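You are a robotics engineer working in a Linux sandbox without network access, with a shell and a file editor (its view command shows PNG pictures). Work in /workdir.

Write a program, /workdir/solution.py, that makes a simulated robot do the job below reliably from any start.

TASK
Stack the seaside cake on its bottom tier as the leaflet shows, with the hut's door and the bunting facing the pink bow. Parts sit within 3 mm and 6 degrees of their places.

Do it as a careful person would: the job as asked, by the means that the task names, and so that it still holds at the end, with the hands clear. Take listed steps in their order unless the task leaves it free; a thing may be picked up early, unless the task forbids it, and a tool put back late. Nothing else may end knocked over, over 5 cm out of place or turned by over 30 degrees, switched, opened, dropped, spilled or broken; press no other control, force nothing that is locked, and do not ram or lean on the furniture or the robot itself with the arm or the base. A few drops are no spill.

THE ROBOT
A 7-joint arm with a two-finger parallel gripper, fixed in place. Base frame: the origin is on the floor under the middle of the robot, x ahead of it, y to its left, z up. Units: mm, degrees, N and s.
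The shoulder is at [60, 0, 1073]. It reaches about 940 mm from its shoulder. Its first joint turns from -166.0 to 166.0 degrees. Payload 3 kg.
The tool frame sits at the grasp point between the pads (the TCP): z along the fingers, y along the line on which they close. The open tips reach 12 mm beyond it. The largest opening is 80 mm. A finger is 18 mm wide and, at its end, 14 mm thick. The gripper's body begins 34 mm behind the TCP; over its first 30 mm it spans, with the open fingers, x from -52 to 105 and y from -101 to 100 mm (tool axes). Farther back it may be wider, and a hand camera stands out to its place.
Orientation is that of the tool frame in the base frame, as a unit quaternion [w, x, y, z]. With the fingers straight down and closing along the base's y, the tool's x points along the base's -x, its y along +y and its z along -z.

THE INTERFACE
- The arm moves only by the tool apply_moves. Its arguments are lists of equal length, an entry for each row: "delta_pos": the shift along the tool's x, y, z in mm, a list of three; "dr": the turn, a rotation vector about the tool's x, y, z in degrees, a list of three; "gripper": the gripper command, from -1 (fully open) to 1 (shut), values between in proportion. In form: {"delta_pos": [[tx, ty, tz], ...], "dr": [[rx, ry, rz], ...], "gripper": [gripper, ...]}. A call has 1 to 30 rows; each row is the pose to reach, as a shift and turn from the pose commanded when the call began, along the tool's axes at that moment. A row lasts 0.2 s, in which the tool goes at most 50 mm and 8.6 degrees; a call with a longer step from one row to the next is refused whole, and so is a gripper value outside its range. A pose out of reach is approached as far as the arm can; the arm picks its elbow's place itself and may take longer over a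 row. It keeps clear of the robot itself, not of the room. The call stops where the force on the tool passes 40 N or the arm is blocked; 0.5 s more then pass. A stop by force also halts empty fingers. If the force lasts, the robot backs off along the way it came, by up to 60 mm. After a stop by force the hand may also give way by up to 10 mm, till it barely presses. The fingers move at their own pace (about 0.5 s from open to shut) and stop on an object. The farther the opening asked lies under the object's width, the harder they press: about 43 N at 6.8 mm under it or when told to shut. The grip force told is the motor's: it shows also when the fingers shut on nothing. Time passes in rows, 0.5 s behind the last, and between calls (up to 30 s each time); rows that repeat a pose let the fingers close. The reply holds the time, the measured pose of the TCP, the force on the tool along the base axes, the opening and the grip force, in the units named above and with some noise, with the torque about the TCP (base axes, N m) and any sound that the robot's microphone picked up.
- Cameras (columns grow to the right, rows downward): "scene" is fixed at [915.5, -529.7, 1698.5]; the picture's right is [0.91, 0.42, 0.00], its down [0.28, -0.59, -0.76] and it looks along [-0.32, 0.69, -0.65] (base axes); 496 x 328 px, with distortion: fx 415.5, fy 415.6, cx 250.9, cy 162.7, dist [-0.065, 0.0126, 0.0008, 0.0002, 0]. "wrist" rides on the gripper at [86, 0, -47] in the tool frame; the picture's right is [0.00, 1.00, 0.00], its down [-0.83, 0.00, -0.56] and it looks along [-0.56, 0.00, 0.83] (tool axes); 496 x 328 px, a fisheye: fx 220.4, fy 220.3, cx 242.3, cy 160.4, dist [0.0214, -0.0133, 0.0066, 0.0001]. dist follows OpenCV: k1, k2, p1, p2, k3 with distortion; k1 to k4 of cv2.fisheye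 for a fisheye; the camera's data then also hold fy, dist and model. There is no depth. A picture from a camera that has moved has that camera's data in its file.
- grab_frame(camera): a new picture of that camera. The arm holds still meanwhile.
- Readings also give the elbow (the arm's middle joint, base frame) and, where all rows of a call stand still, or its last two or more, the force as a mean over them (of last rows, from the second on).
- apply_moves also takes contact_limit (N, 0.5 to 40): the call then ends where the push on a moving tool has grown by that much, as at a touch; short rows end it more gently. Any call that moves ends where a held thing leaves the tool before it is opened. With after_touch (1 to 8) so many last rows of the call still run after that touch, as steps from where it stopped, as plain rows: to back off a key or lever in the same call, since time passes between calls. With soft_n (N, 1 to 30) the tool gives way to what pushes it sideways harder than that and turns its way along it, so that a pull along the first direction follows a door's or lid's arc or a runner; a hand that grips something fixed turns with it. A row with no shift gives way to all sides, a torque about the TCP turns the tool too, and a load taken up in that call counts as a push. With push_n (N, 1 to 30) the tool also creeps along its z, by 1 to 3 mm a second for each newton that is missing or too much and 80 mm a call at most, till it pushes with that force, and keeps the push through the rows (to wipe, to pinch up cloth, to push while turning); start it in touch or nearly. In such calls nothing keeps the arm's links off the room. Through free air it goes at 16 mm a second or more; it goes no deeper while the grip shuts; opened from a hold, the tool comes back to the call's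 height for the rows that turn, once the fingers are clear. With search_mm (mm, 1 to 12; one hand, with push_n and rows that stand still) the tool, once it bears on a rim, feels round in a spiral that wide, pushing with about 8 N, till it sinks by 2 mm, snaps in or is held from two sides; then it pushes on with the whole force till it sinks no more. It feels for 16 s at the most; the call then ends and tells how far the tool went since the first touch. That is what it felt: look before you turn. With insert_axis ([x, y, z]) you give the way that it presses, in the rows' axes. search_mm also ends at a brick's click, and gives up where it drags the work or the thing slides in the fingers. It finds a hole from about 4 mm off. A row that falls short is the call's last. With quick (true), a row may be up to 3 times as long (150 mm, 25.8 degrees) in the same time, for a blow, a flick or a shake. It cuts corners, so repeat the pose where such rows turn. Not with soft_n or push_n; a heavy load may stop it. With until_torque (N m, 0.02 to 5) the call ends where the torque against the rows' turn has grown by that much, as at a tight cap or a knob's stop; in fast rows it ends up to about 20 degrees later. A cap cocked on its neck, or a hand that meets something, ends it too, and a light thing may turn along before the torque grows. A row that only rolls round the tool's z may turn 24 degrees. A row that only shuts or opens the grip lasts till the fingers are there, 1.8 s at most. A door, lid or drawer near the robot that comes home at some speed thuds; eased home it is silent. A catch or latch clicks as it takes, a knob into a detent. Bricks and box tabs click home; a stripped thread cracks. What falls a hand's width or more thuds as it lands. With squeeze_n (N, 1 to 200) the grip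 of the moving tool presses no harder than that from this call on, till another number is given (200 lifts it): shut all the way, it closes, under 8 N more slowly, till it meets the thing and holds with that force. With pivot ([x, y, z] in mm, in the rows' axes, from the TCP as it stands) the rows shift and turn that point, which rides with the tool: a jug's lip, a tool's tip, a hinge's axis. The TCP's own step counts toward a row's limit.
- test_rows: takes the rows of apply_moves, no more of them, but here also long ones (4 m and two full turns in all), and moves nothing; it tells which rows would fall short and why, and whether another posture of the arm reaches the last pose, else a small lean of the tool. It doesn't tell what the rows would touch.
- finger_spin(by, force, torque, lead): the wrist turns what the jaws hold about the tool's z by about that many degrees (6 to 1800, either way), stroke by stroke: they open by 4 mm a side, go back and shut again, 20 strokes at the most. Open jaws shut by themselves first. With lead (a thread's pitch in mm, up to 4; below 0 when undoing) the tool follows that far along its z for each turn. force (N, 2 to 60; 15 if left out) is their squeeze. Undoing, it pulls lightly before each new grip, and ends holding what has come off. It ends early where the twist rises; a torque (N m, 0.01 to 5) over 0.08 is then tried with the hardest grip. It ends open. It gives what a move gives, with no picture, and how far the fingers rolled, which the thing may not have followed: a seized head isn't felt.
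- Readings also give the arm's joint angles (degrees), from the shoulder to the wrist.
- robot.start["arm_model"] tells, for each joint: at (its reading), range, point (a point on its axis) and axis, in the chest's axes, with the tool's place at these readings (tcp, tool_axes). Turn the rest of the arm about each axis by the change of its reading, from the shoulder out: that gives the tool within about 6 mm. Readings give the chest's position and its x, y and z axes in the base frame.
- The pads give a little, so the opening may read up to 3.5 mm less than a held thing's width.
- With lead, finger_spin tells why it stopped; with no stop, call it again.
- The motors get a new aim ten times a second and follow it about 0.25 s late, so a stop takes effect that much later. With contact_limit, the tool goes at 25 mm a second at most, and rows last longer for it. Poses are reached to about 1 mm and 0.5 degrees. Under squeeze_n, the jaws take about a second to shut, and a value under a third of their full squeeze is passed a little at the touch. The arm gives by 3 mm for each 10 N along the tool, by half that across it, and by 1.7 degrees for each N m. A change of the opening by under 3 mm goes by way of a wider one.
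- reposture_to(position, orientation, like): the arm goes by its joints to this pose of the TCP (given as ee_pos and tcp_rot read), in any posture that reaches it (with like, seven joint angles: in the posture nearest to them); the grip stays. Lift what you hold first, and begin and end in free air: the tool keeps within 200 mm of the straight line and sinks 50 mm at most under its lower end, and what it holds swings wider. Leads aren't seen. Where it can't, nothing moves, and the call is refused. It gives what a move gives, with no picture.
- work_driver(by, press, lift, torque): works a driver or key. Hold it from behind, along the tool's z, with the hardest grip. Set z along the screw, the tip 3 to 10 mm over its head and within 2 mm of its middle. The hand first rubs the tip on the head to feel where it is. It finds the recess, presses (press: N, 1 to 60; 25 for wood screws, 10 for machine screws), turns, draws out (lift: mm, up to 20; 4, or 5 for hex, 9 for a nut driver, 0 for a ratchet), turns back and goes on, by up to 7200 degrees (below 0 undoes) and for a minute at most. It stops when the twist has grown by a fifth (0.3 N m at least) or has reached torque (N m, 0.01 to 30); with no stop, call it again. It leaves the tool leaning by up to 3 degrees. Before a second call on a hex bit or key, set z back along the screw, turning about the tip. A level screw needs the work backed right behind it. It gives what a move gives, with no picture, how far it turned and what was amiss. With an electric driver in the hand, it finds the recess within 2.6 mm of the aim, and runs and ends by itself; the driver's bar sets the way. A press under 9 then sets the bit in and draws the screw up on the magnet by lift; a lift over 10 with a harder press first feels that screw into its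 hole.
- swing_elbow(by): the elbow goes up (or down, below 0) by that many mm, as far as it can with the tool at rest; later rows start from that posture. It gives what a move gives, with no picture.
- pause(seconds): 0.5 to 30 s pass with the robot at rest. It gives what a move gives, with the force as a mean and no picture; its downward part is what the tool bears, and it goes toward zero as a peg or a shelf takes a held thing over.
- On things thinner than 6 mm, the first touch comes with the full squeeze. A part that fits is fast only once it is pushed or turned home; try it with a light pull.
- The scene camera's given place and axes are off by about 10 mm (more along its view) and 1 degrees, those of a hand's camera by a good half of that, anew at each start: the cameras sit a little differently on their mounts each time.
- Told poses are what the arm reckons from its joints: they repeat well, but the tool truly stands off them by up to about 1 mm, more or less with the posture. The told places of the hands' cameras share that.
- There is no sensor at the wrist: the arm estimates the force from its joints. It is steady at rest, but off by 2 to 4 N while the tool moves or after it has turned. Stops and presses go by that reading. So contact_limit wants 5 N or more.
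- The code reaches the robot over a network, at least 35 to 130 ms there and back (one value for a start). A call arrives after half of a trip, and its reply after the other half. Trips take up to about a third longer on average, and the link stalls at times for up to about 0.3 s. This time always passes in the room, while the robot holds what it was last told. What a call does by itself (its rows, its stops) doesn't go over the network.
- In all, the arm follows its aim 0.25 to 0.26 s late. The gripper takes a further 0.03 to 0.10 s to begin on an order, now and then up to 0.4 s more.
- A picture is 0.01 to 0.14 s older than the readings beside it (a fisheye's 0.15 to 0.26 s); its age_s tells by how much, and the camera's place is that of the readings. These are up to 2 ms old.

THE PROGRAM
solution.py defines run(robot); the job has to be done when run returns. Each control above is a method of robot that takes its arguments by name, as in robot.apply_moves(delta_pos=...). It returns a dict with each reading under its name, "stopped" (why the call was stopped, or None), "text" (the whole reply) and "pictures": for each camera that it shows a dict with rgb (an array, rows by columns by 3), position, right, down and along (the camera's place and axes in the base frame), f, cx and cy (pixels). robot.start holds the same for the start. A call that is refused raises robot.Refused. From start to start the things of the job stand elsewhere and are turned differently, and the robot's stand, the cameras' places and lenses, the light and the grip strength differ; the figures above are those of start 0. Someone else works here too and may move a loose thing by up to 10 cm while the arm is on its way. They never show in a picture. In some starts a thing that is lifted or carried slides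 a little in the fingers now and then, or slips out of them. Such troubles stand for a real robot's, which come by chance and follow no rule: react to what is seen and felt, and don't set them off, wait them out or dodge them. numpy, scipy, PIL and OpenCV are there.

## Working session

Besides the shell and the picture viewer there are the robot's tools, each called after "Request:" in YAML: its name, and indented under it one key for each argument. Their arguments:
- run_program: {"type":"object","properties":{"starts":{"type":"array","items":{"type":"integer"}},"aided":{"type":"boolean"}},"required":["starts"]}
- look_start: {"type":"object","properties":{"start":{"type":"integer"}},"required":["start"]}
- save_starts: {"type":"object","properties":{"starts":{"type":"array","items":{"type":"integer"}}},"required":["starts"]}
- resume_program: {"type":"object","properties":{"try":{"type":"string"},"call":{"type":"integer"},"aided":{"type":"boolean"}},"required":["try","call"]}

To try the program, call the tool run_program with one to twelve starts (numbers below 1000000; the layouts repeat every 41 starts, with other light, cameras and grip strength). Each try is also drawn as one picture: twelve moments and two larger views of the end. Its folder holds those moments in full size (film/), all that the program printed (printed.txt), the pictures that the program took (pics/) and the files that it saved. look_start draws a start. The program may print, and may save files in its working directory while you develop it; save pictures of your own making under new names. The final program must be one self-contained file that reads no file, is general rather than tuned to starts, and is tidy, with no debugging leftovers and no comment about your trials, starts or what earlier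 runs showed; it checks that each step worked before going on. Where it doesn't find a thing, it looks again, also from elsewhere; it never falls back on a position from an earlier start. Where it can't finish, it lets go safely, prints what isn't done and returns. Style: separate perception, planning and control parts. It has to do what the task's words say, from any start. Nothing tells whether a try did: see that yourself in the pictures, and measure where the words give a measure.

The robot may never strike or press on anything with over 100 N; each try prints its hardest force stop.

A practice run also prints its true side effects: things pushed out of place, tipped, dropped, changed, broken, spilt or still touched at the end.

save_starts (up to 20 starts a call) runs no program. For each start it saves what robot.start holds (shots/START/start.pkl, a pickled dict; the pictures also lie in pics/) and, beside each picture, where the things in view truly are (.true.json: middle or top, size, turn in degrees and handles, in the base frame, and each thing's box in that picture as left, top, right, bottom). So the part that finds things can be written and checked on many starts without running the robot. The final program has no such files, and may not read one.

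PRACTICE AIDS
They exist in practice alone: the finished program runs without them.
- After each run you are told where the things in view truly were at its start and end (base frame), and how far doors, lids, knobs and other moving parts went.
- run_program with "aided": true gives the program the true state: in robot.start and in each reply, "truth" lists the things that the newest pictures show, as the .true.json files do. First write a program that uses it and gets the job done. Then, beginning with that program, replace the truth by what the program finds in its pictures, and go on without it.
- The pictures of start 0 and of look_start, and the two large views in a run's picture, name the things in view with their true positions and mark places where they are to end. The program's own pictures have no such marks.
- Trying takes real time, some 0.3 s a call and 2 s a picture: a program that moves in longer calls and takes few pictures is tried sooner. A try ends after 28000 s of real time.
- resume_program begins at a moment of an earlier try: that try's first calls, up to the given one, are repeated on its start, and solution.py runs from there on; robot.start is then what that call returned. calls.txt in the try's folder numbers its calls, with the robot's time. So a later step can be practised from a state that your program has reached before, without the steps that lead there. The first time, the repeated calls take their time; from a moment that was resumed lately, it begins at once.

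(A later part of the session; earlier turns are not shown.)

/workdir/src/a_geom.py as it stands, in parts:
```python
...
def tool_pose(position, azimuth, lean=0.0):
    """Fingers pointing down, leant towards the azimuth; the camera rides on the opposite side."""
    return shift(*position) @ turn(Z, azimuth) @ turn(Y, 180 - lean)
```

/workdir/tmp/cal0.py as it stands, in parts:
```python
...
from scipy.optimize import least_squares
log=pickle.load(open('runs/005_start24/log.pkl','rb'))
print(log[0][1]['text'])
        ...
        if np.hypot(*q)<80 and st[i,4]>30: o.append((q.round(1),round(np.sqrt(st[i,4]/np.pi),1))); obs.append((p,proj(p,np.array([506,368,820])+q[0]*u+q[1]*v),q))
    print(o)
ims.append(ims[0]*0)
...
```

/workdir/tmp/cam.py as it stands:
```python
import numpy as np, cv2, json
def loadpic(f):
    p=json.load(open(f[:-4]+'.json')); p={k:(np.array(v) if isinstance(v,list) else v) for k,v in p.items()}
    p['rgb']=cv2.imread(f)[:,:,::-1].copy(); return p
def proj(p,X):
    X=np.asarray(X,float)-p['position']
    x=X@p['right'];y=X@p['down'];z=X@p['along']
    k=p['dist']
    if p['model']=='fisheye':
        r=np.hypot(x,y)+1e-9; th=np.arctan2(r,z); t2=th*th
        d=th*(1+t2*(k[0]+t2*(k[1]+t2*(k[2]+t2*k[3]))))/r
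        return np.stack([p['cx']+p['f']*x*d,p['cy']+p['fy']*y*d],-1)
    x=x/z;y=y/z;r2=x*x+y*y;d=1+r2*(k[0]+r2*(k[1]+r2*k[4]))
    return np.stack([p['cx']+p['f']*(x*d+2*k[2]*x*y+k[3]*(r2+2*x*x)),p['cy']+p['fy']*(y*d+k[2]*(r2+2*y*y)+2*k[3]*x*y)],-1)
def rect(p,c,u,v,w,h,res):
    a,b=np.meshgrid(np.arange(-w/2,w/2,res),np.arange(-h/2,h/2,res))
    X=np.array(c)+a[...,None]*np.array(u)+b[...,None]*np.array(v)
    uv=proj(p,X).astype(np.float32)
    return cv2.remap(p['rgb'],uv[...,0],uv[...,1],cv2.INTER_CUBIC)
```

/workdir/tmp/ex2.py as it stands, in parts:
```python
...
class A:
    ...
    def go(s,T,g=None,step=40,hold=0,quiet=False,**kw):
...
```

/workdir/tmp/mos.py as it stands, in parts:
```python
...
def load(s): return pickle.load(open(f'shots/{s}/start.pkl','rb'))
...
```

View /workdir/tmp/s.png

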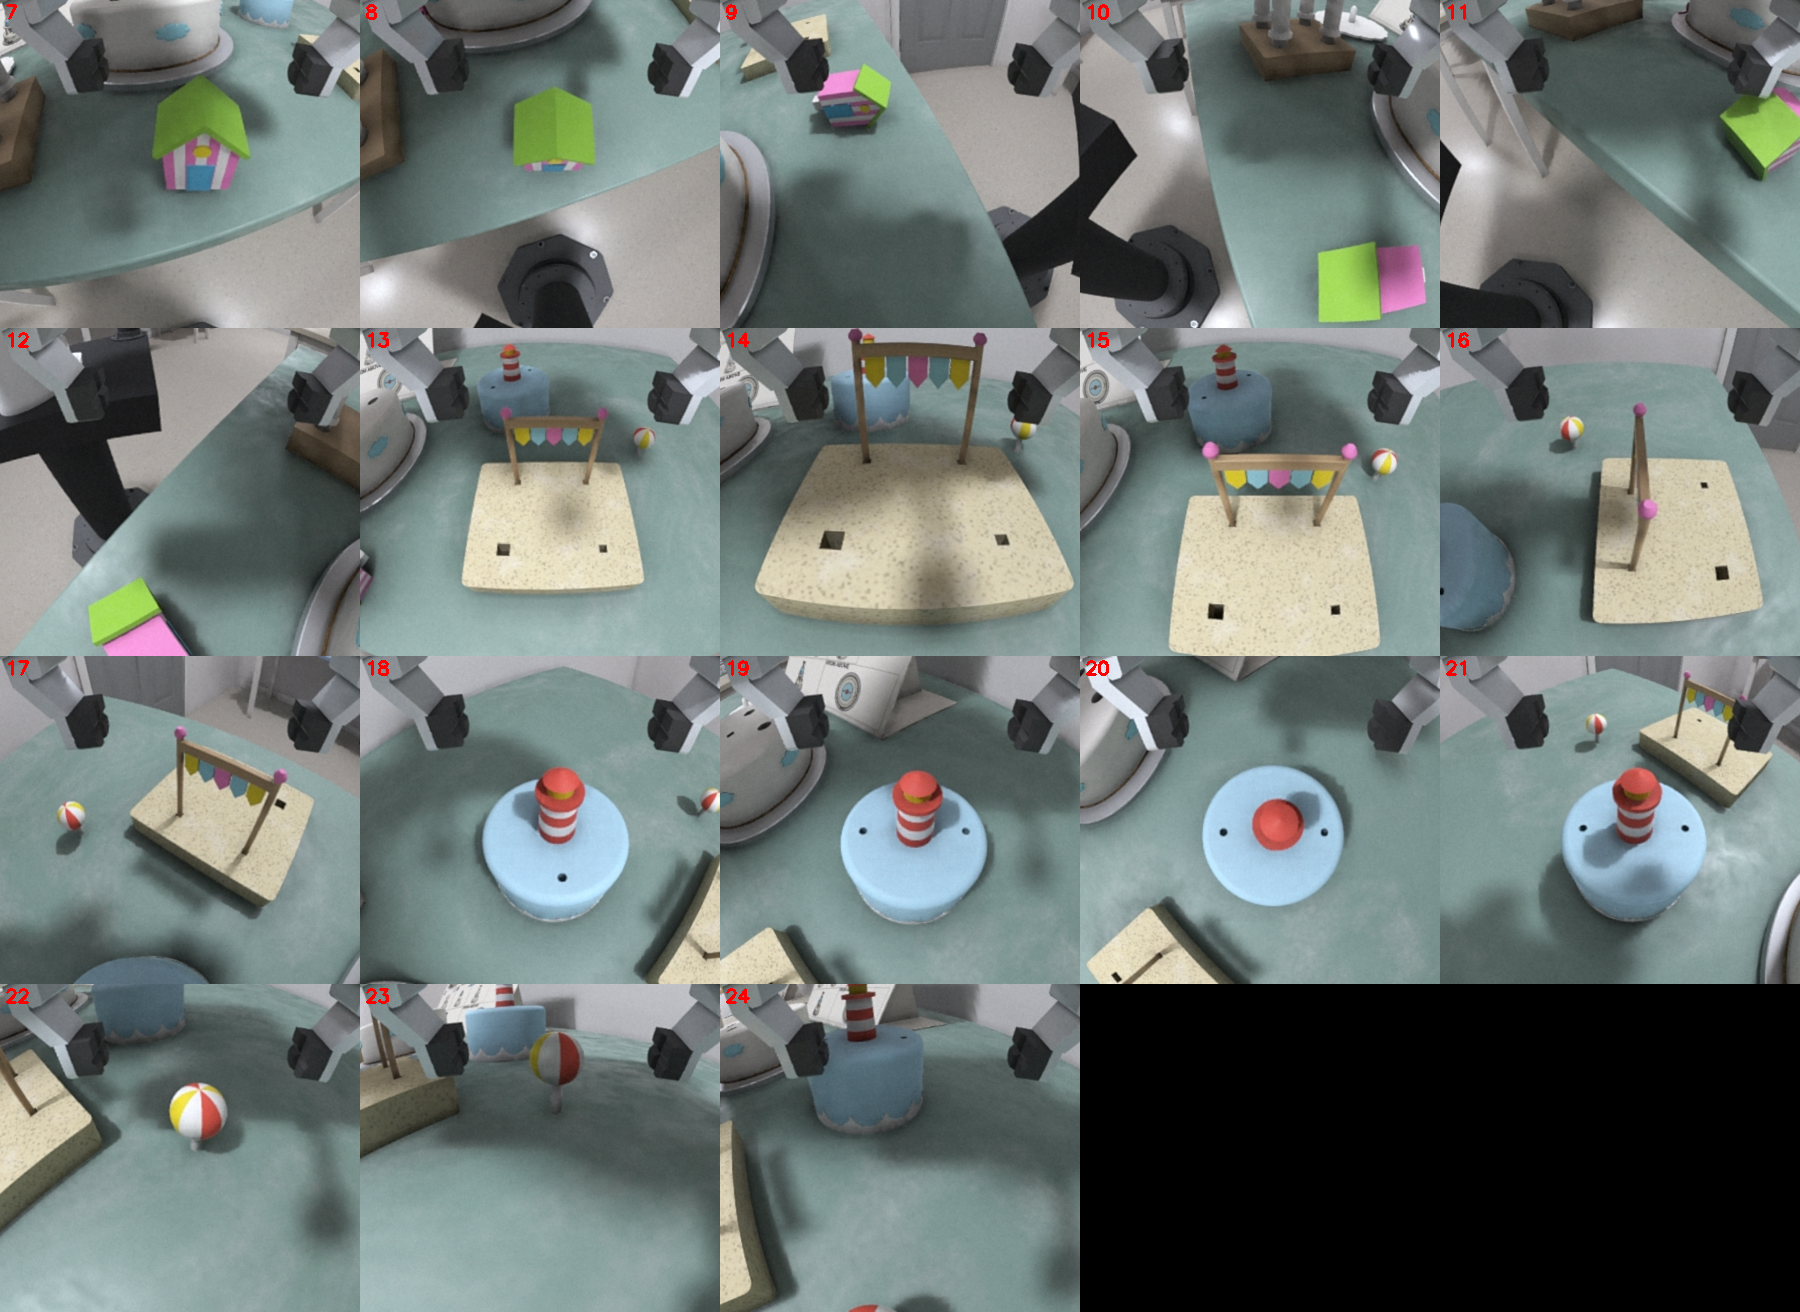

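```bash
cd /workdir; sed -i 's#runs/005_start24#runs/006_start24#; s/0.62\*bg/0.7*bg/; s/^    print(o)//' tmp/cal0.py; python3 tmp/cal0.py; cat src/a_geom.py tmp/kin.py tmp/ex2.py > solution.py; cat >> solution.py <<'E'
def run(robot):
    a=A(robot)
    a.go(tool_pose([450,380,1050],30))
    for i in range(6):
        a.last=robot.pause(seconds=0.5); print(a.last['ee_pos'],a.last['tcp_rot'])
    def rel(rows,**kw):
        a.last=robot.apply_moves(delta_pos=rows,dr=[[0,0,0]]*len(rows),gripper=[-1]*len(rows),**kw); print('rel',rows[-1],len(rows),a.last['t'],a.last['ee_pos'],a.last['tcp_rot'],a.last['contact_force'])
    def wait(n):
        for i in range(n):
            a.last=robot.pause(seconds=0.5); print('   ',a.last['ee_pos'],a.last['tcp_rot'])
    a.last=robot.reposture_to(position=[500,350,950],orientation=[0,0,1,0]); print(a.last['ee_pos'],a.last['tcp_rot']); wait(4)
    rel([[0,0,20],[0,0,40]]); wait(3)
    rel([[0,0,0]]*3);rel([[0,0,0]]*3)
    for k in range(4): rel([[0.3,0,0]]); wait(1)
    for k in range(3): rel([[0,1,0]]); wait(1)
    for k in range(3): rel([[0,-1,0]]); wait(1)
    for k in range(5): rel([[0,0,5]])
    rel([[0,0,-25]]);wait(2)
    for k in range(3): rel([[0,0,2*(j+1)] for j in range(4)],contact_limit=5)
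    wait(2)
E
```

```text
taken
[ 6.7700e+00  2.4200e+00  1.3120e+01  1.7000e-01  3.5000e-01 -4.2000e-01
  5.0691e+02  3.6663e+02  8.2082e+02 -1.2844e+02  3.7850e+01  6.8640e+01] 0.2183264074894714
[ 0.2 -0.3  0.3 -0.3  0.4 -0.4  0.3 -0.3  0.2 -0.3 -0.1 -0.3  0.1 -0.3
  0.2 -0.4 -0.  -0.3  0.  -0.3 -0.1 -0.3 -0.3  0.3  0.   0.2 -0.1  0.1
  0.   0.5 -0.1  0.2  0.1 -0.1  0.2  0.2 -0.   0.   0.1  0.4  0.1 -0.
 -0.3  0.4 -0.2  0.1 -0.3  0.4 -0.2  0.2 -0.3  0.4  0.   0.2 -0.3 -0.1
 -0.1 -0.2 -0.2 -0.2 -0.  -0.1  0.1  0.1  0.  -0.1  0.1  0.   0.   0.
  0.1  0.1 -0.   0.1 -0.   0.1 -0.1  0.1]
[0.82 0.85 3.36 0.26 0.28 1.14 0.15 0.16 0.74 1.15 0.79 1.4 ]
```

Request:
run_program:
  starts: [24]
  aided: true

```text
start 24: the program ran to its end; ended at 53 s after 51 calls; force stops 0; side effects: none; picture: runs/007_start24/film.png
truly, at the start (base frame, mm): bottom tier middle [506.0, 368.0, 780.0], turned -129.0 degrees; cake pillar middle [238.0, 417.0, 801.0], turned -45.0 degrees; cake pillar middle [283.0, 372.0, 801.0], turned -45.0 degrees; cake pillar middle [283.0, 462.0, 801.0], turned -45.0 degrees; cake pillar middle [328.0, 417.0, 801.0], turned -45.0 degrees; separator plate middle [335.0, 594.0, 763.0], turned 56.0 degrees; top tier middle [732.0, 259.0, 796.0], turned 4.0 degrees; beach hut middle [346.0, 224.0, 775.0], turned -63.0 degrees; beach ball middle [788.0, 79.0, 762.0], turned -177.0 degrees; bunting arch middle [658.0, 114.0, 799.0], turned -45.0 degrees; leaflet middle [582.0, 655.0, 873.0], turned -41.0 degrees
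truly, at the end (base frame, mm): bottom tier middle [506.0, 368.0, 780.0], turned -129.0 degrees; cake pillar middle [238.0, 417.0, 801.0], turned -45.0 degrees; cake pillar middle [283.0, 372.0, 801.0], turned -45.0 degrees; cake pillar middle [283.0, 462.0, 801.0], turned -45.0 degrees; cake pillar middle [328.0, 417.0, 801.0], turned -45.0 degrees; separator plate middle [335.0, 594.0, 763.0], turned 56.0 degrees; top tier middle [732.0, 259.0, 796.0], turned 4.0 degrees; beach hut middle [346.0, 224.0, 775.0], turned -63.0 degrees; beach ball middle [788.0, 79.0, 762.0], turned -177.0 degrees; bunting arch middle [658.0, 114.0, 799.0], turned -45.0 degrees; leaflet middle [582.0, 655.0, 873.0], turned -41.0 degrees
0.001] [0.0, -0.2, -0.3]
rel [0.3, 0, 0] 1 22.3 [499.7, 350.2, 910.3] [-0.001, -0.001, 1.0, 0.001] [0.1, -0.3, -0.2]
    [499.7, 350.2, 910.3] [-0.001, -0.001, 1.0, 0.001]
rel [0.3, 0, 0] 1 24.1 [499.7, 350.2, 910.3] [-0.001, -0.001, 1.0, 0.001] [0.0, -0.1, -0.2]
    [499.7, 350.2, 910.3] [-0.001, -0.001, 1.0, 0.001]
rel [0.3, 0, 0] 1 26.0 [499.7, 350.2, 910.3] [-0.001, -0.001, 1.0, 0.001] [0.0, -0.1, -0.4]
    [499.7, 350.3, 910.3] [-0.001, -0.001, 1.0, 0.001]
rel [0.3, 0, 0] 1 27.9 [498.8, 349.9, 910.5] [-0.001, -0.001, 1.0, 0.001] [0.9, 0.0, -0.5]
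    [498.8, 349.9, 910.3] [-0.001, -0.001, 1.0, 0.001]
rel [0, 1, 0] 1 29.7 [498.4, 350.7, 910.7] [-0.001, -0.001, 1.0, 0.001] [0.9, -0.1, -0.7]
    [498.5, 350.6, 910.7] [-0.001, -0.001, 1.0, 0.001]
rel [0, 1, 0] 1 31.6 [498.7, 352.1, 910.5] [-0.001, -0.001, 1.0, 0.001] [1.1, 0.1, -0.5]
    [498.8, 352.1, 910.6] [-0.001, -0.001, 1.0, 0.001]
rel [0, 1, 0] 1 33.4 [498.3, 353.0, 910.5] [-0.001, -0.001, 1.0, 0.001] [1.4, 0.1, -0.8]
    [498.3, 352.9, 910.5] [-0.001, -0.001, 1.0, 0.001]
rel [0, -1, 0] 1 35.3 [498.6, 352.2, 910.5] [-0.001, -0.001, 1.0, 0.001] [1.2, 0.1, -0.7]
    [498.6, 352.3, 910.5] [-0.001, -0.001, 1.0, 0.001]
rel [0, -1, 0] 1 37.1 [499.3, 351.2, 910.3] [-0.001, -0.001, 1.0, 0.001] [1.4, 0.2, -0.8]
    [499.3, 351.3, 910.4] [-0.001, -0.001, 1.0, 0.001]
rel [0, -1, 0] 1 39.0 [498.9, 349.9, 910.6] [-0.001, -0.001, 1.0, 0.001] [1.1, -0.3, -0.8]
    [498.8, 350.0, 910.4] [-0.001, -0.001, 1.0, 0.001]
rel [0, 0, 5] 1 40.9 [498.9, 350.0, 905.1] [-0.001, -0.001, 1.0, 0.001] [1.1, -0.9, -0.1]
rel [0, 0, 5] 1 41.6 [499.1, 350.2, 900.1] [-0.001, -0.001, 1.0, 0.001] [0.6, -0.8, 0.2]
rel [0, 0, 5] 1 42.4 [498.9, 350.0, 894.5] [-0.001, -0.001, 1.0, 0.0] [0.3, -1.4, 0.1]
rel [0, 0, 5] 1 43.2 [499.0, 350.1, 890.3] [-0.001, -0.001, 1.0, 0.001] [0.9, -0.6, 0.2]
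rel [0, 0, 5] 1 44.0 [499.0, 350.4, 885.3] [-0.001, -0.001, 1.0, 0.001] [0.7, -0.4, 1.0]
rel [0, 0, -25] 1 44.8 [498.8, 350.0, 909.4] [-0.001, -0.001, 1.0, 0.0] [-0.7, -0.5, 0.0]
    [499.0, 350.0, 910.1] [-0.001, -0.001, 1.0, 0.001]
    [498.9, 350.0, 910.1] [-0.001, -0.001, 1.0, 0.001]
rel [0, 0, 8] 4 48.3 [498.9, 350.0, 901.7] [-0.001, -0.001, 1.0, 0.001] [-0.2, 0.4, 0.0]
rel [0, 0, 8] 4 49.7 [498.9, 350.2, 893.9] [-0.001, -0.001, 1.0, 0.0] [-0.5, 0.0, 0.9]
rel [0, 0, 8] 4 51.1 [498.9, 350.5, 886.0] [-0.001, -0.001, 1.0, 0.001] [0.7, 0.2, -0.6]
    [498.9, 350.4, 886.0] [-0.001, -0.001, 1.0, 0.001]
    [498.9, 350.4, 886.0] [-0.001, -0.001, 1.0, 0.001]
```

```bash
cd /workdir; head -20 runs/007_start24/printed.txt | cut -c1-150; cat > tmp/z.py <<'E'
import pickle,cv2,numpy as np,sys
log=pickle.load(open('runs/006_start24/log.pkl','rb'))
def crop(i,cx,cy,w,h,s,g=0.8):
    im=log[i][1]['pictures']['wrist']['rgb'][::-1,::-1,::-1][:,70:430]
    im=np.pad(im,((50,50),(50,50),(0,0)))[cy+50-h//2:cy+50+h//2,cx+50-w//2:cx+50+w//2]
    return cv2.resize((255*(im/255.)**g).astype(np.uint8),None,fx=s,fy=s,interpolation=cv2.INTER_CUBIC)
r1=[crop(7,200,135,120,120,4),crop(9,135,100,80,80,6),crop(23,197,85,96,96,5)]
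r2=[crop(14,197,75,160,160,3),crop(19,195,160,120,120,4),crop(24,150,78,160,160,3)]
cv2.imwrite('tmp/s.png',np.vstack([np.hstack(r1),np.hstack(r2)]))
E
python3 tmp/z.py
```

```text
t 2.1 go [ 450.  380. 1050.] err [-0.7  0.5 -0.3] [-0.1 -0.3  0.1] F [1.1, -0.6, 1.5] w 80.1 [ 52.   0.  -8. 121.   0.  58.  14.]
[449.4, 380.5, 1049.8] [0.002, -0.258, 0.966, 0.001]
[449.4, 380.4, 1049.8] [0.002, -0.258, 0.966, 0.001]
[449.4, 380.4, 1049.8] [0.002, -0.258, 0.966, 0.001]
[449.4, 380.4, 1049.8] [0.002, -0.258, 0.966, 0.001]
[449.3, 380.5, 1049.8] [0.002, -0.258, 0.966, 0.001]
[449.4, 380.5, 1049.8] [0.002, -0.258, 0.966, 0.001]
[499.4, 350.1, 949.7] [-0.002, 0.0, 1.0, 0.001]
    [499.3, 350.4, 950.1] [-0.001, -0.001, 1.0, 0.001]
    [499.3, 350.4, 950.1] [-0.001, -0.001, 1.0, 0.001]
    [499.4, 350.4, 950.1] [-0.001, -0.001, 1.0, 0.001]
    [499.4, 350.4, 950.1] [-0.001, -0.001, 1.0, 0.001]
rel [0, 0, 40] 2 15.1 [499.8, 350.3, 910.0] [-0.001, -0.001, 1.0, 0.001] [0.3, 0.2, 0.1]
    [499.7, 350.3, 910.3] [-0.001, -0.001, 1.0, 0.001]
    [499.7, 350.2, 910.3] [-0.001, -0.001, 1.0, 0.001]
    [499.7, 350.2, 910.3] [-0.001, -0.001, 1.0, 0.001]
rel [0, 0, 0] 3 20.3 [499.7, 350.2, 910.3] [-0.001, -0.001, 1.0, 0.001] [0.2, -0.2, -0.3]
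rel [0, 0, 0] 3 21.5 [499.7, 350.2, 910.3] [-0.001, -0.001, 1.0, 0.001] [0.0, -0.2, -0.3]
rel [0.3, 0, 0] 1 22.3 [499.7, 350.2, 910.3] [-0.001, -0.001, 1.0, 0.001] [0.1, -0.3, -0.2]
    [499.7, 350.2, 910.3] [-0.001, -0.001, 1.0, 0.001]
```

View /workdir/tmp/s.png

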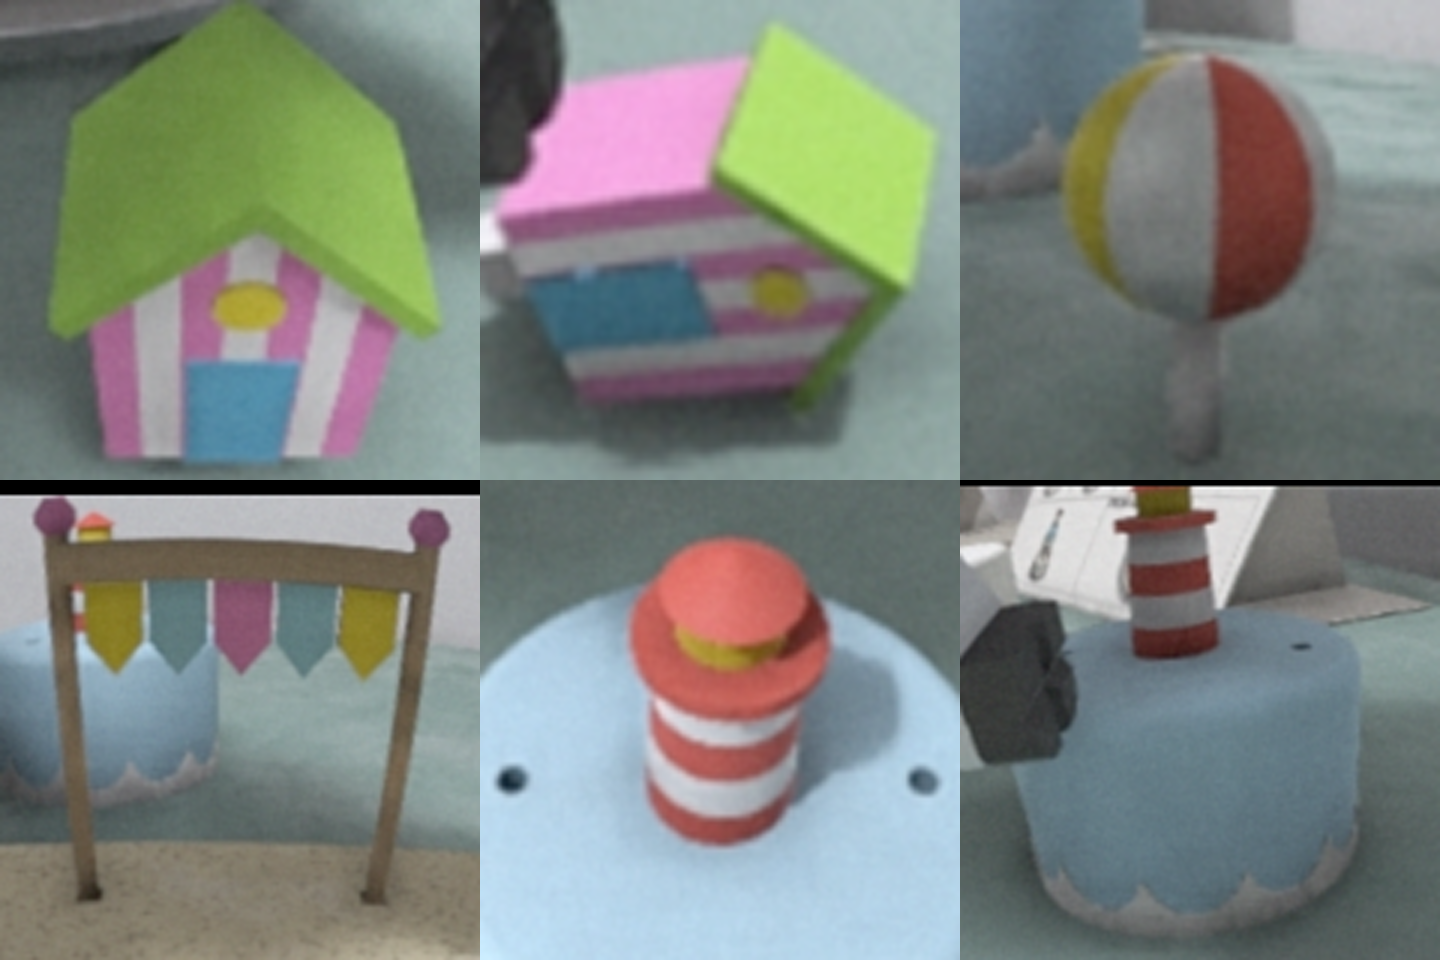

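```bash
cd /workdir; cat > tmp/meas.py <<'E'
import sys; sys.path.insert(0,'tmp')
from cam import *
import pickle
from scipy.spatial.transform import Rotation as Rot
L6=pickle.load(open('runs/006_start24/log.pkl','rb')); L5=pickle.load(open('runs/005_start24/log.pkl','rb'))
x=np.array([6.77,2.42,12.5,.17,.35,-.42])
def cal(r):
    p=r[1]['pictures']['wrist']
    Rc=np.stack([p['right'],p['down'],p['along']],1); R2=Rc@Rot.from_rotvec(x[3:6],degrees=True).as_matrix()
    return dict(p,position=p['position']+Rc@x[:3]-[0.9,-1.2,0.5],right=R2[:,0],down=R2[:,1],along=R2[:,2])
def panel(p,c,u,v,w,h,res,g=0.8,step=5):
    im=rect(p,c,u,-np.array(v),w,h,res); im=(255*(im/255.)**g).astype(np.uint8)[:,:,::-1].copy(); ov=im.copy()
    for k in range(-200,201,step):
        a=int(round((k+w/2)/res)); b=int(round((h/2-k)/res)); col=(0,0,255) if k==0 else (0,0,0)
        cv2.line(ov,(a,0),(a,9999),col,1); cv2.line(ov,(0,b),(9999,b),col,1)
        if k%(2*step)==0: cv2.putText(im,str(k),(a,12),0,0.4,(255,0,0),1); cv2.putText(im,str(k),(0,b),0,0.4,(255,0,0),1)
    return cv2.addWeighted(im,0.75,ov,0.25,0)
def d(a): return np.array([np.cos(np.radians(a)),np.sin(np.radians(a)),0])
Zv=np.array([0,0,1.])
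def side(p,c,w,h,res,**k):
    v=np.array(c)-p['position']; a=np.degrees(np.arctan2(v[1],v[0])); return panel(p,c,d(a-90),Zv,w,h,res,**k)
def save(rows):
    rows=[np.hstack([i[:min(j.shape[0] for j in r)] for i in r]) for r in rows]; W=max(r.shape[1] for r in rows)
    cv2.imwrite('tmp/s.png',np.vstack([np.pad(r,((0,0),(0,W-r.shape[1]),(0,0))) for r in rows]))
if __name__=='__main__':
  hut=np.array([346,224,780.])
  save([[panel(cal(L6[7]),hut-15*d(27),d(-63),Zv,60,80,.125),panel(cal(L6[7]),hut-18*d(27),d(-63),Zv,60,80,.125),side(cal(L6[23]),[788,79,765],40,80,.125),side(cal(L6[24]),[732,259,820],50,80,.125)],
      [panel(cal(L6[14]),[658,114,800],d(-45),Zv,100,130,.18),side(cal(L5[13]),[238,417,800],50,130,.18),side(cal(L5[11]),[335,594,760],160,130,.18)]])
E
python3 tmp/meas.py
```

```text
(no output)
```

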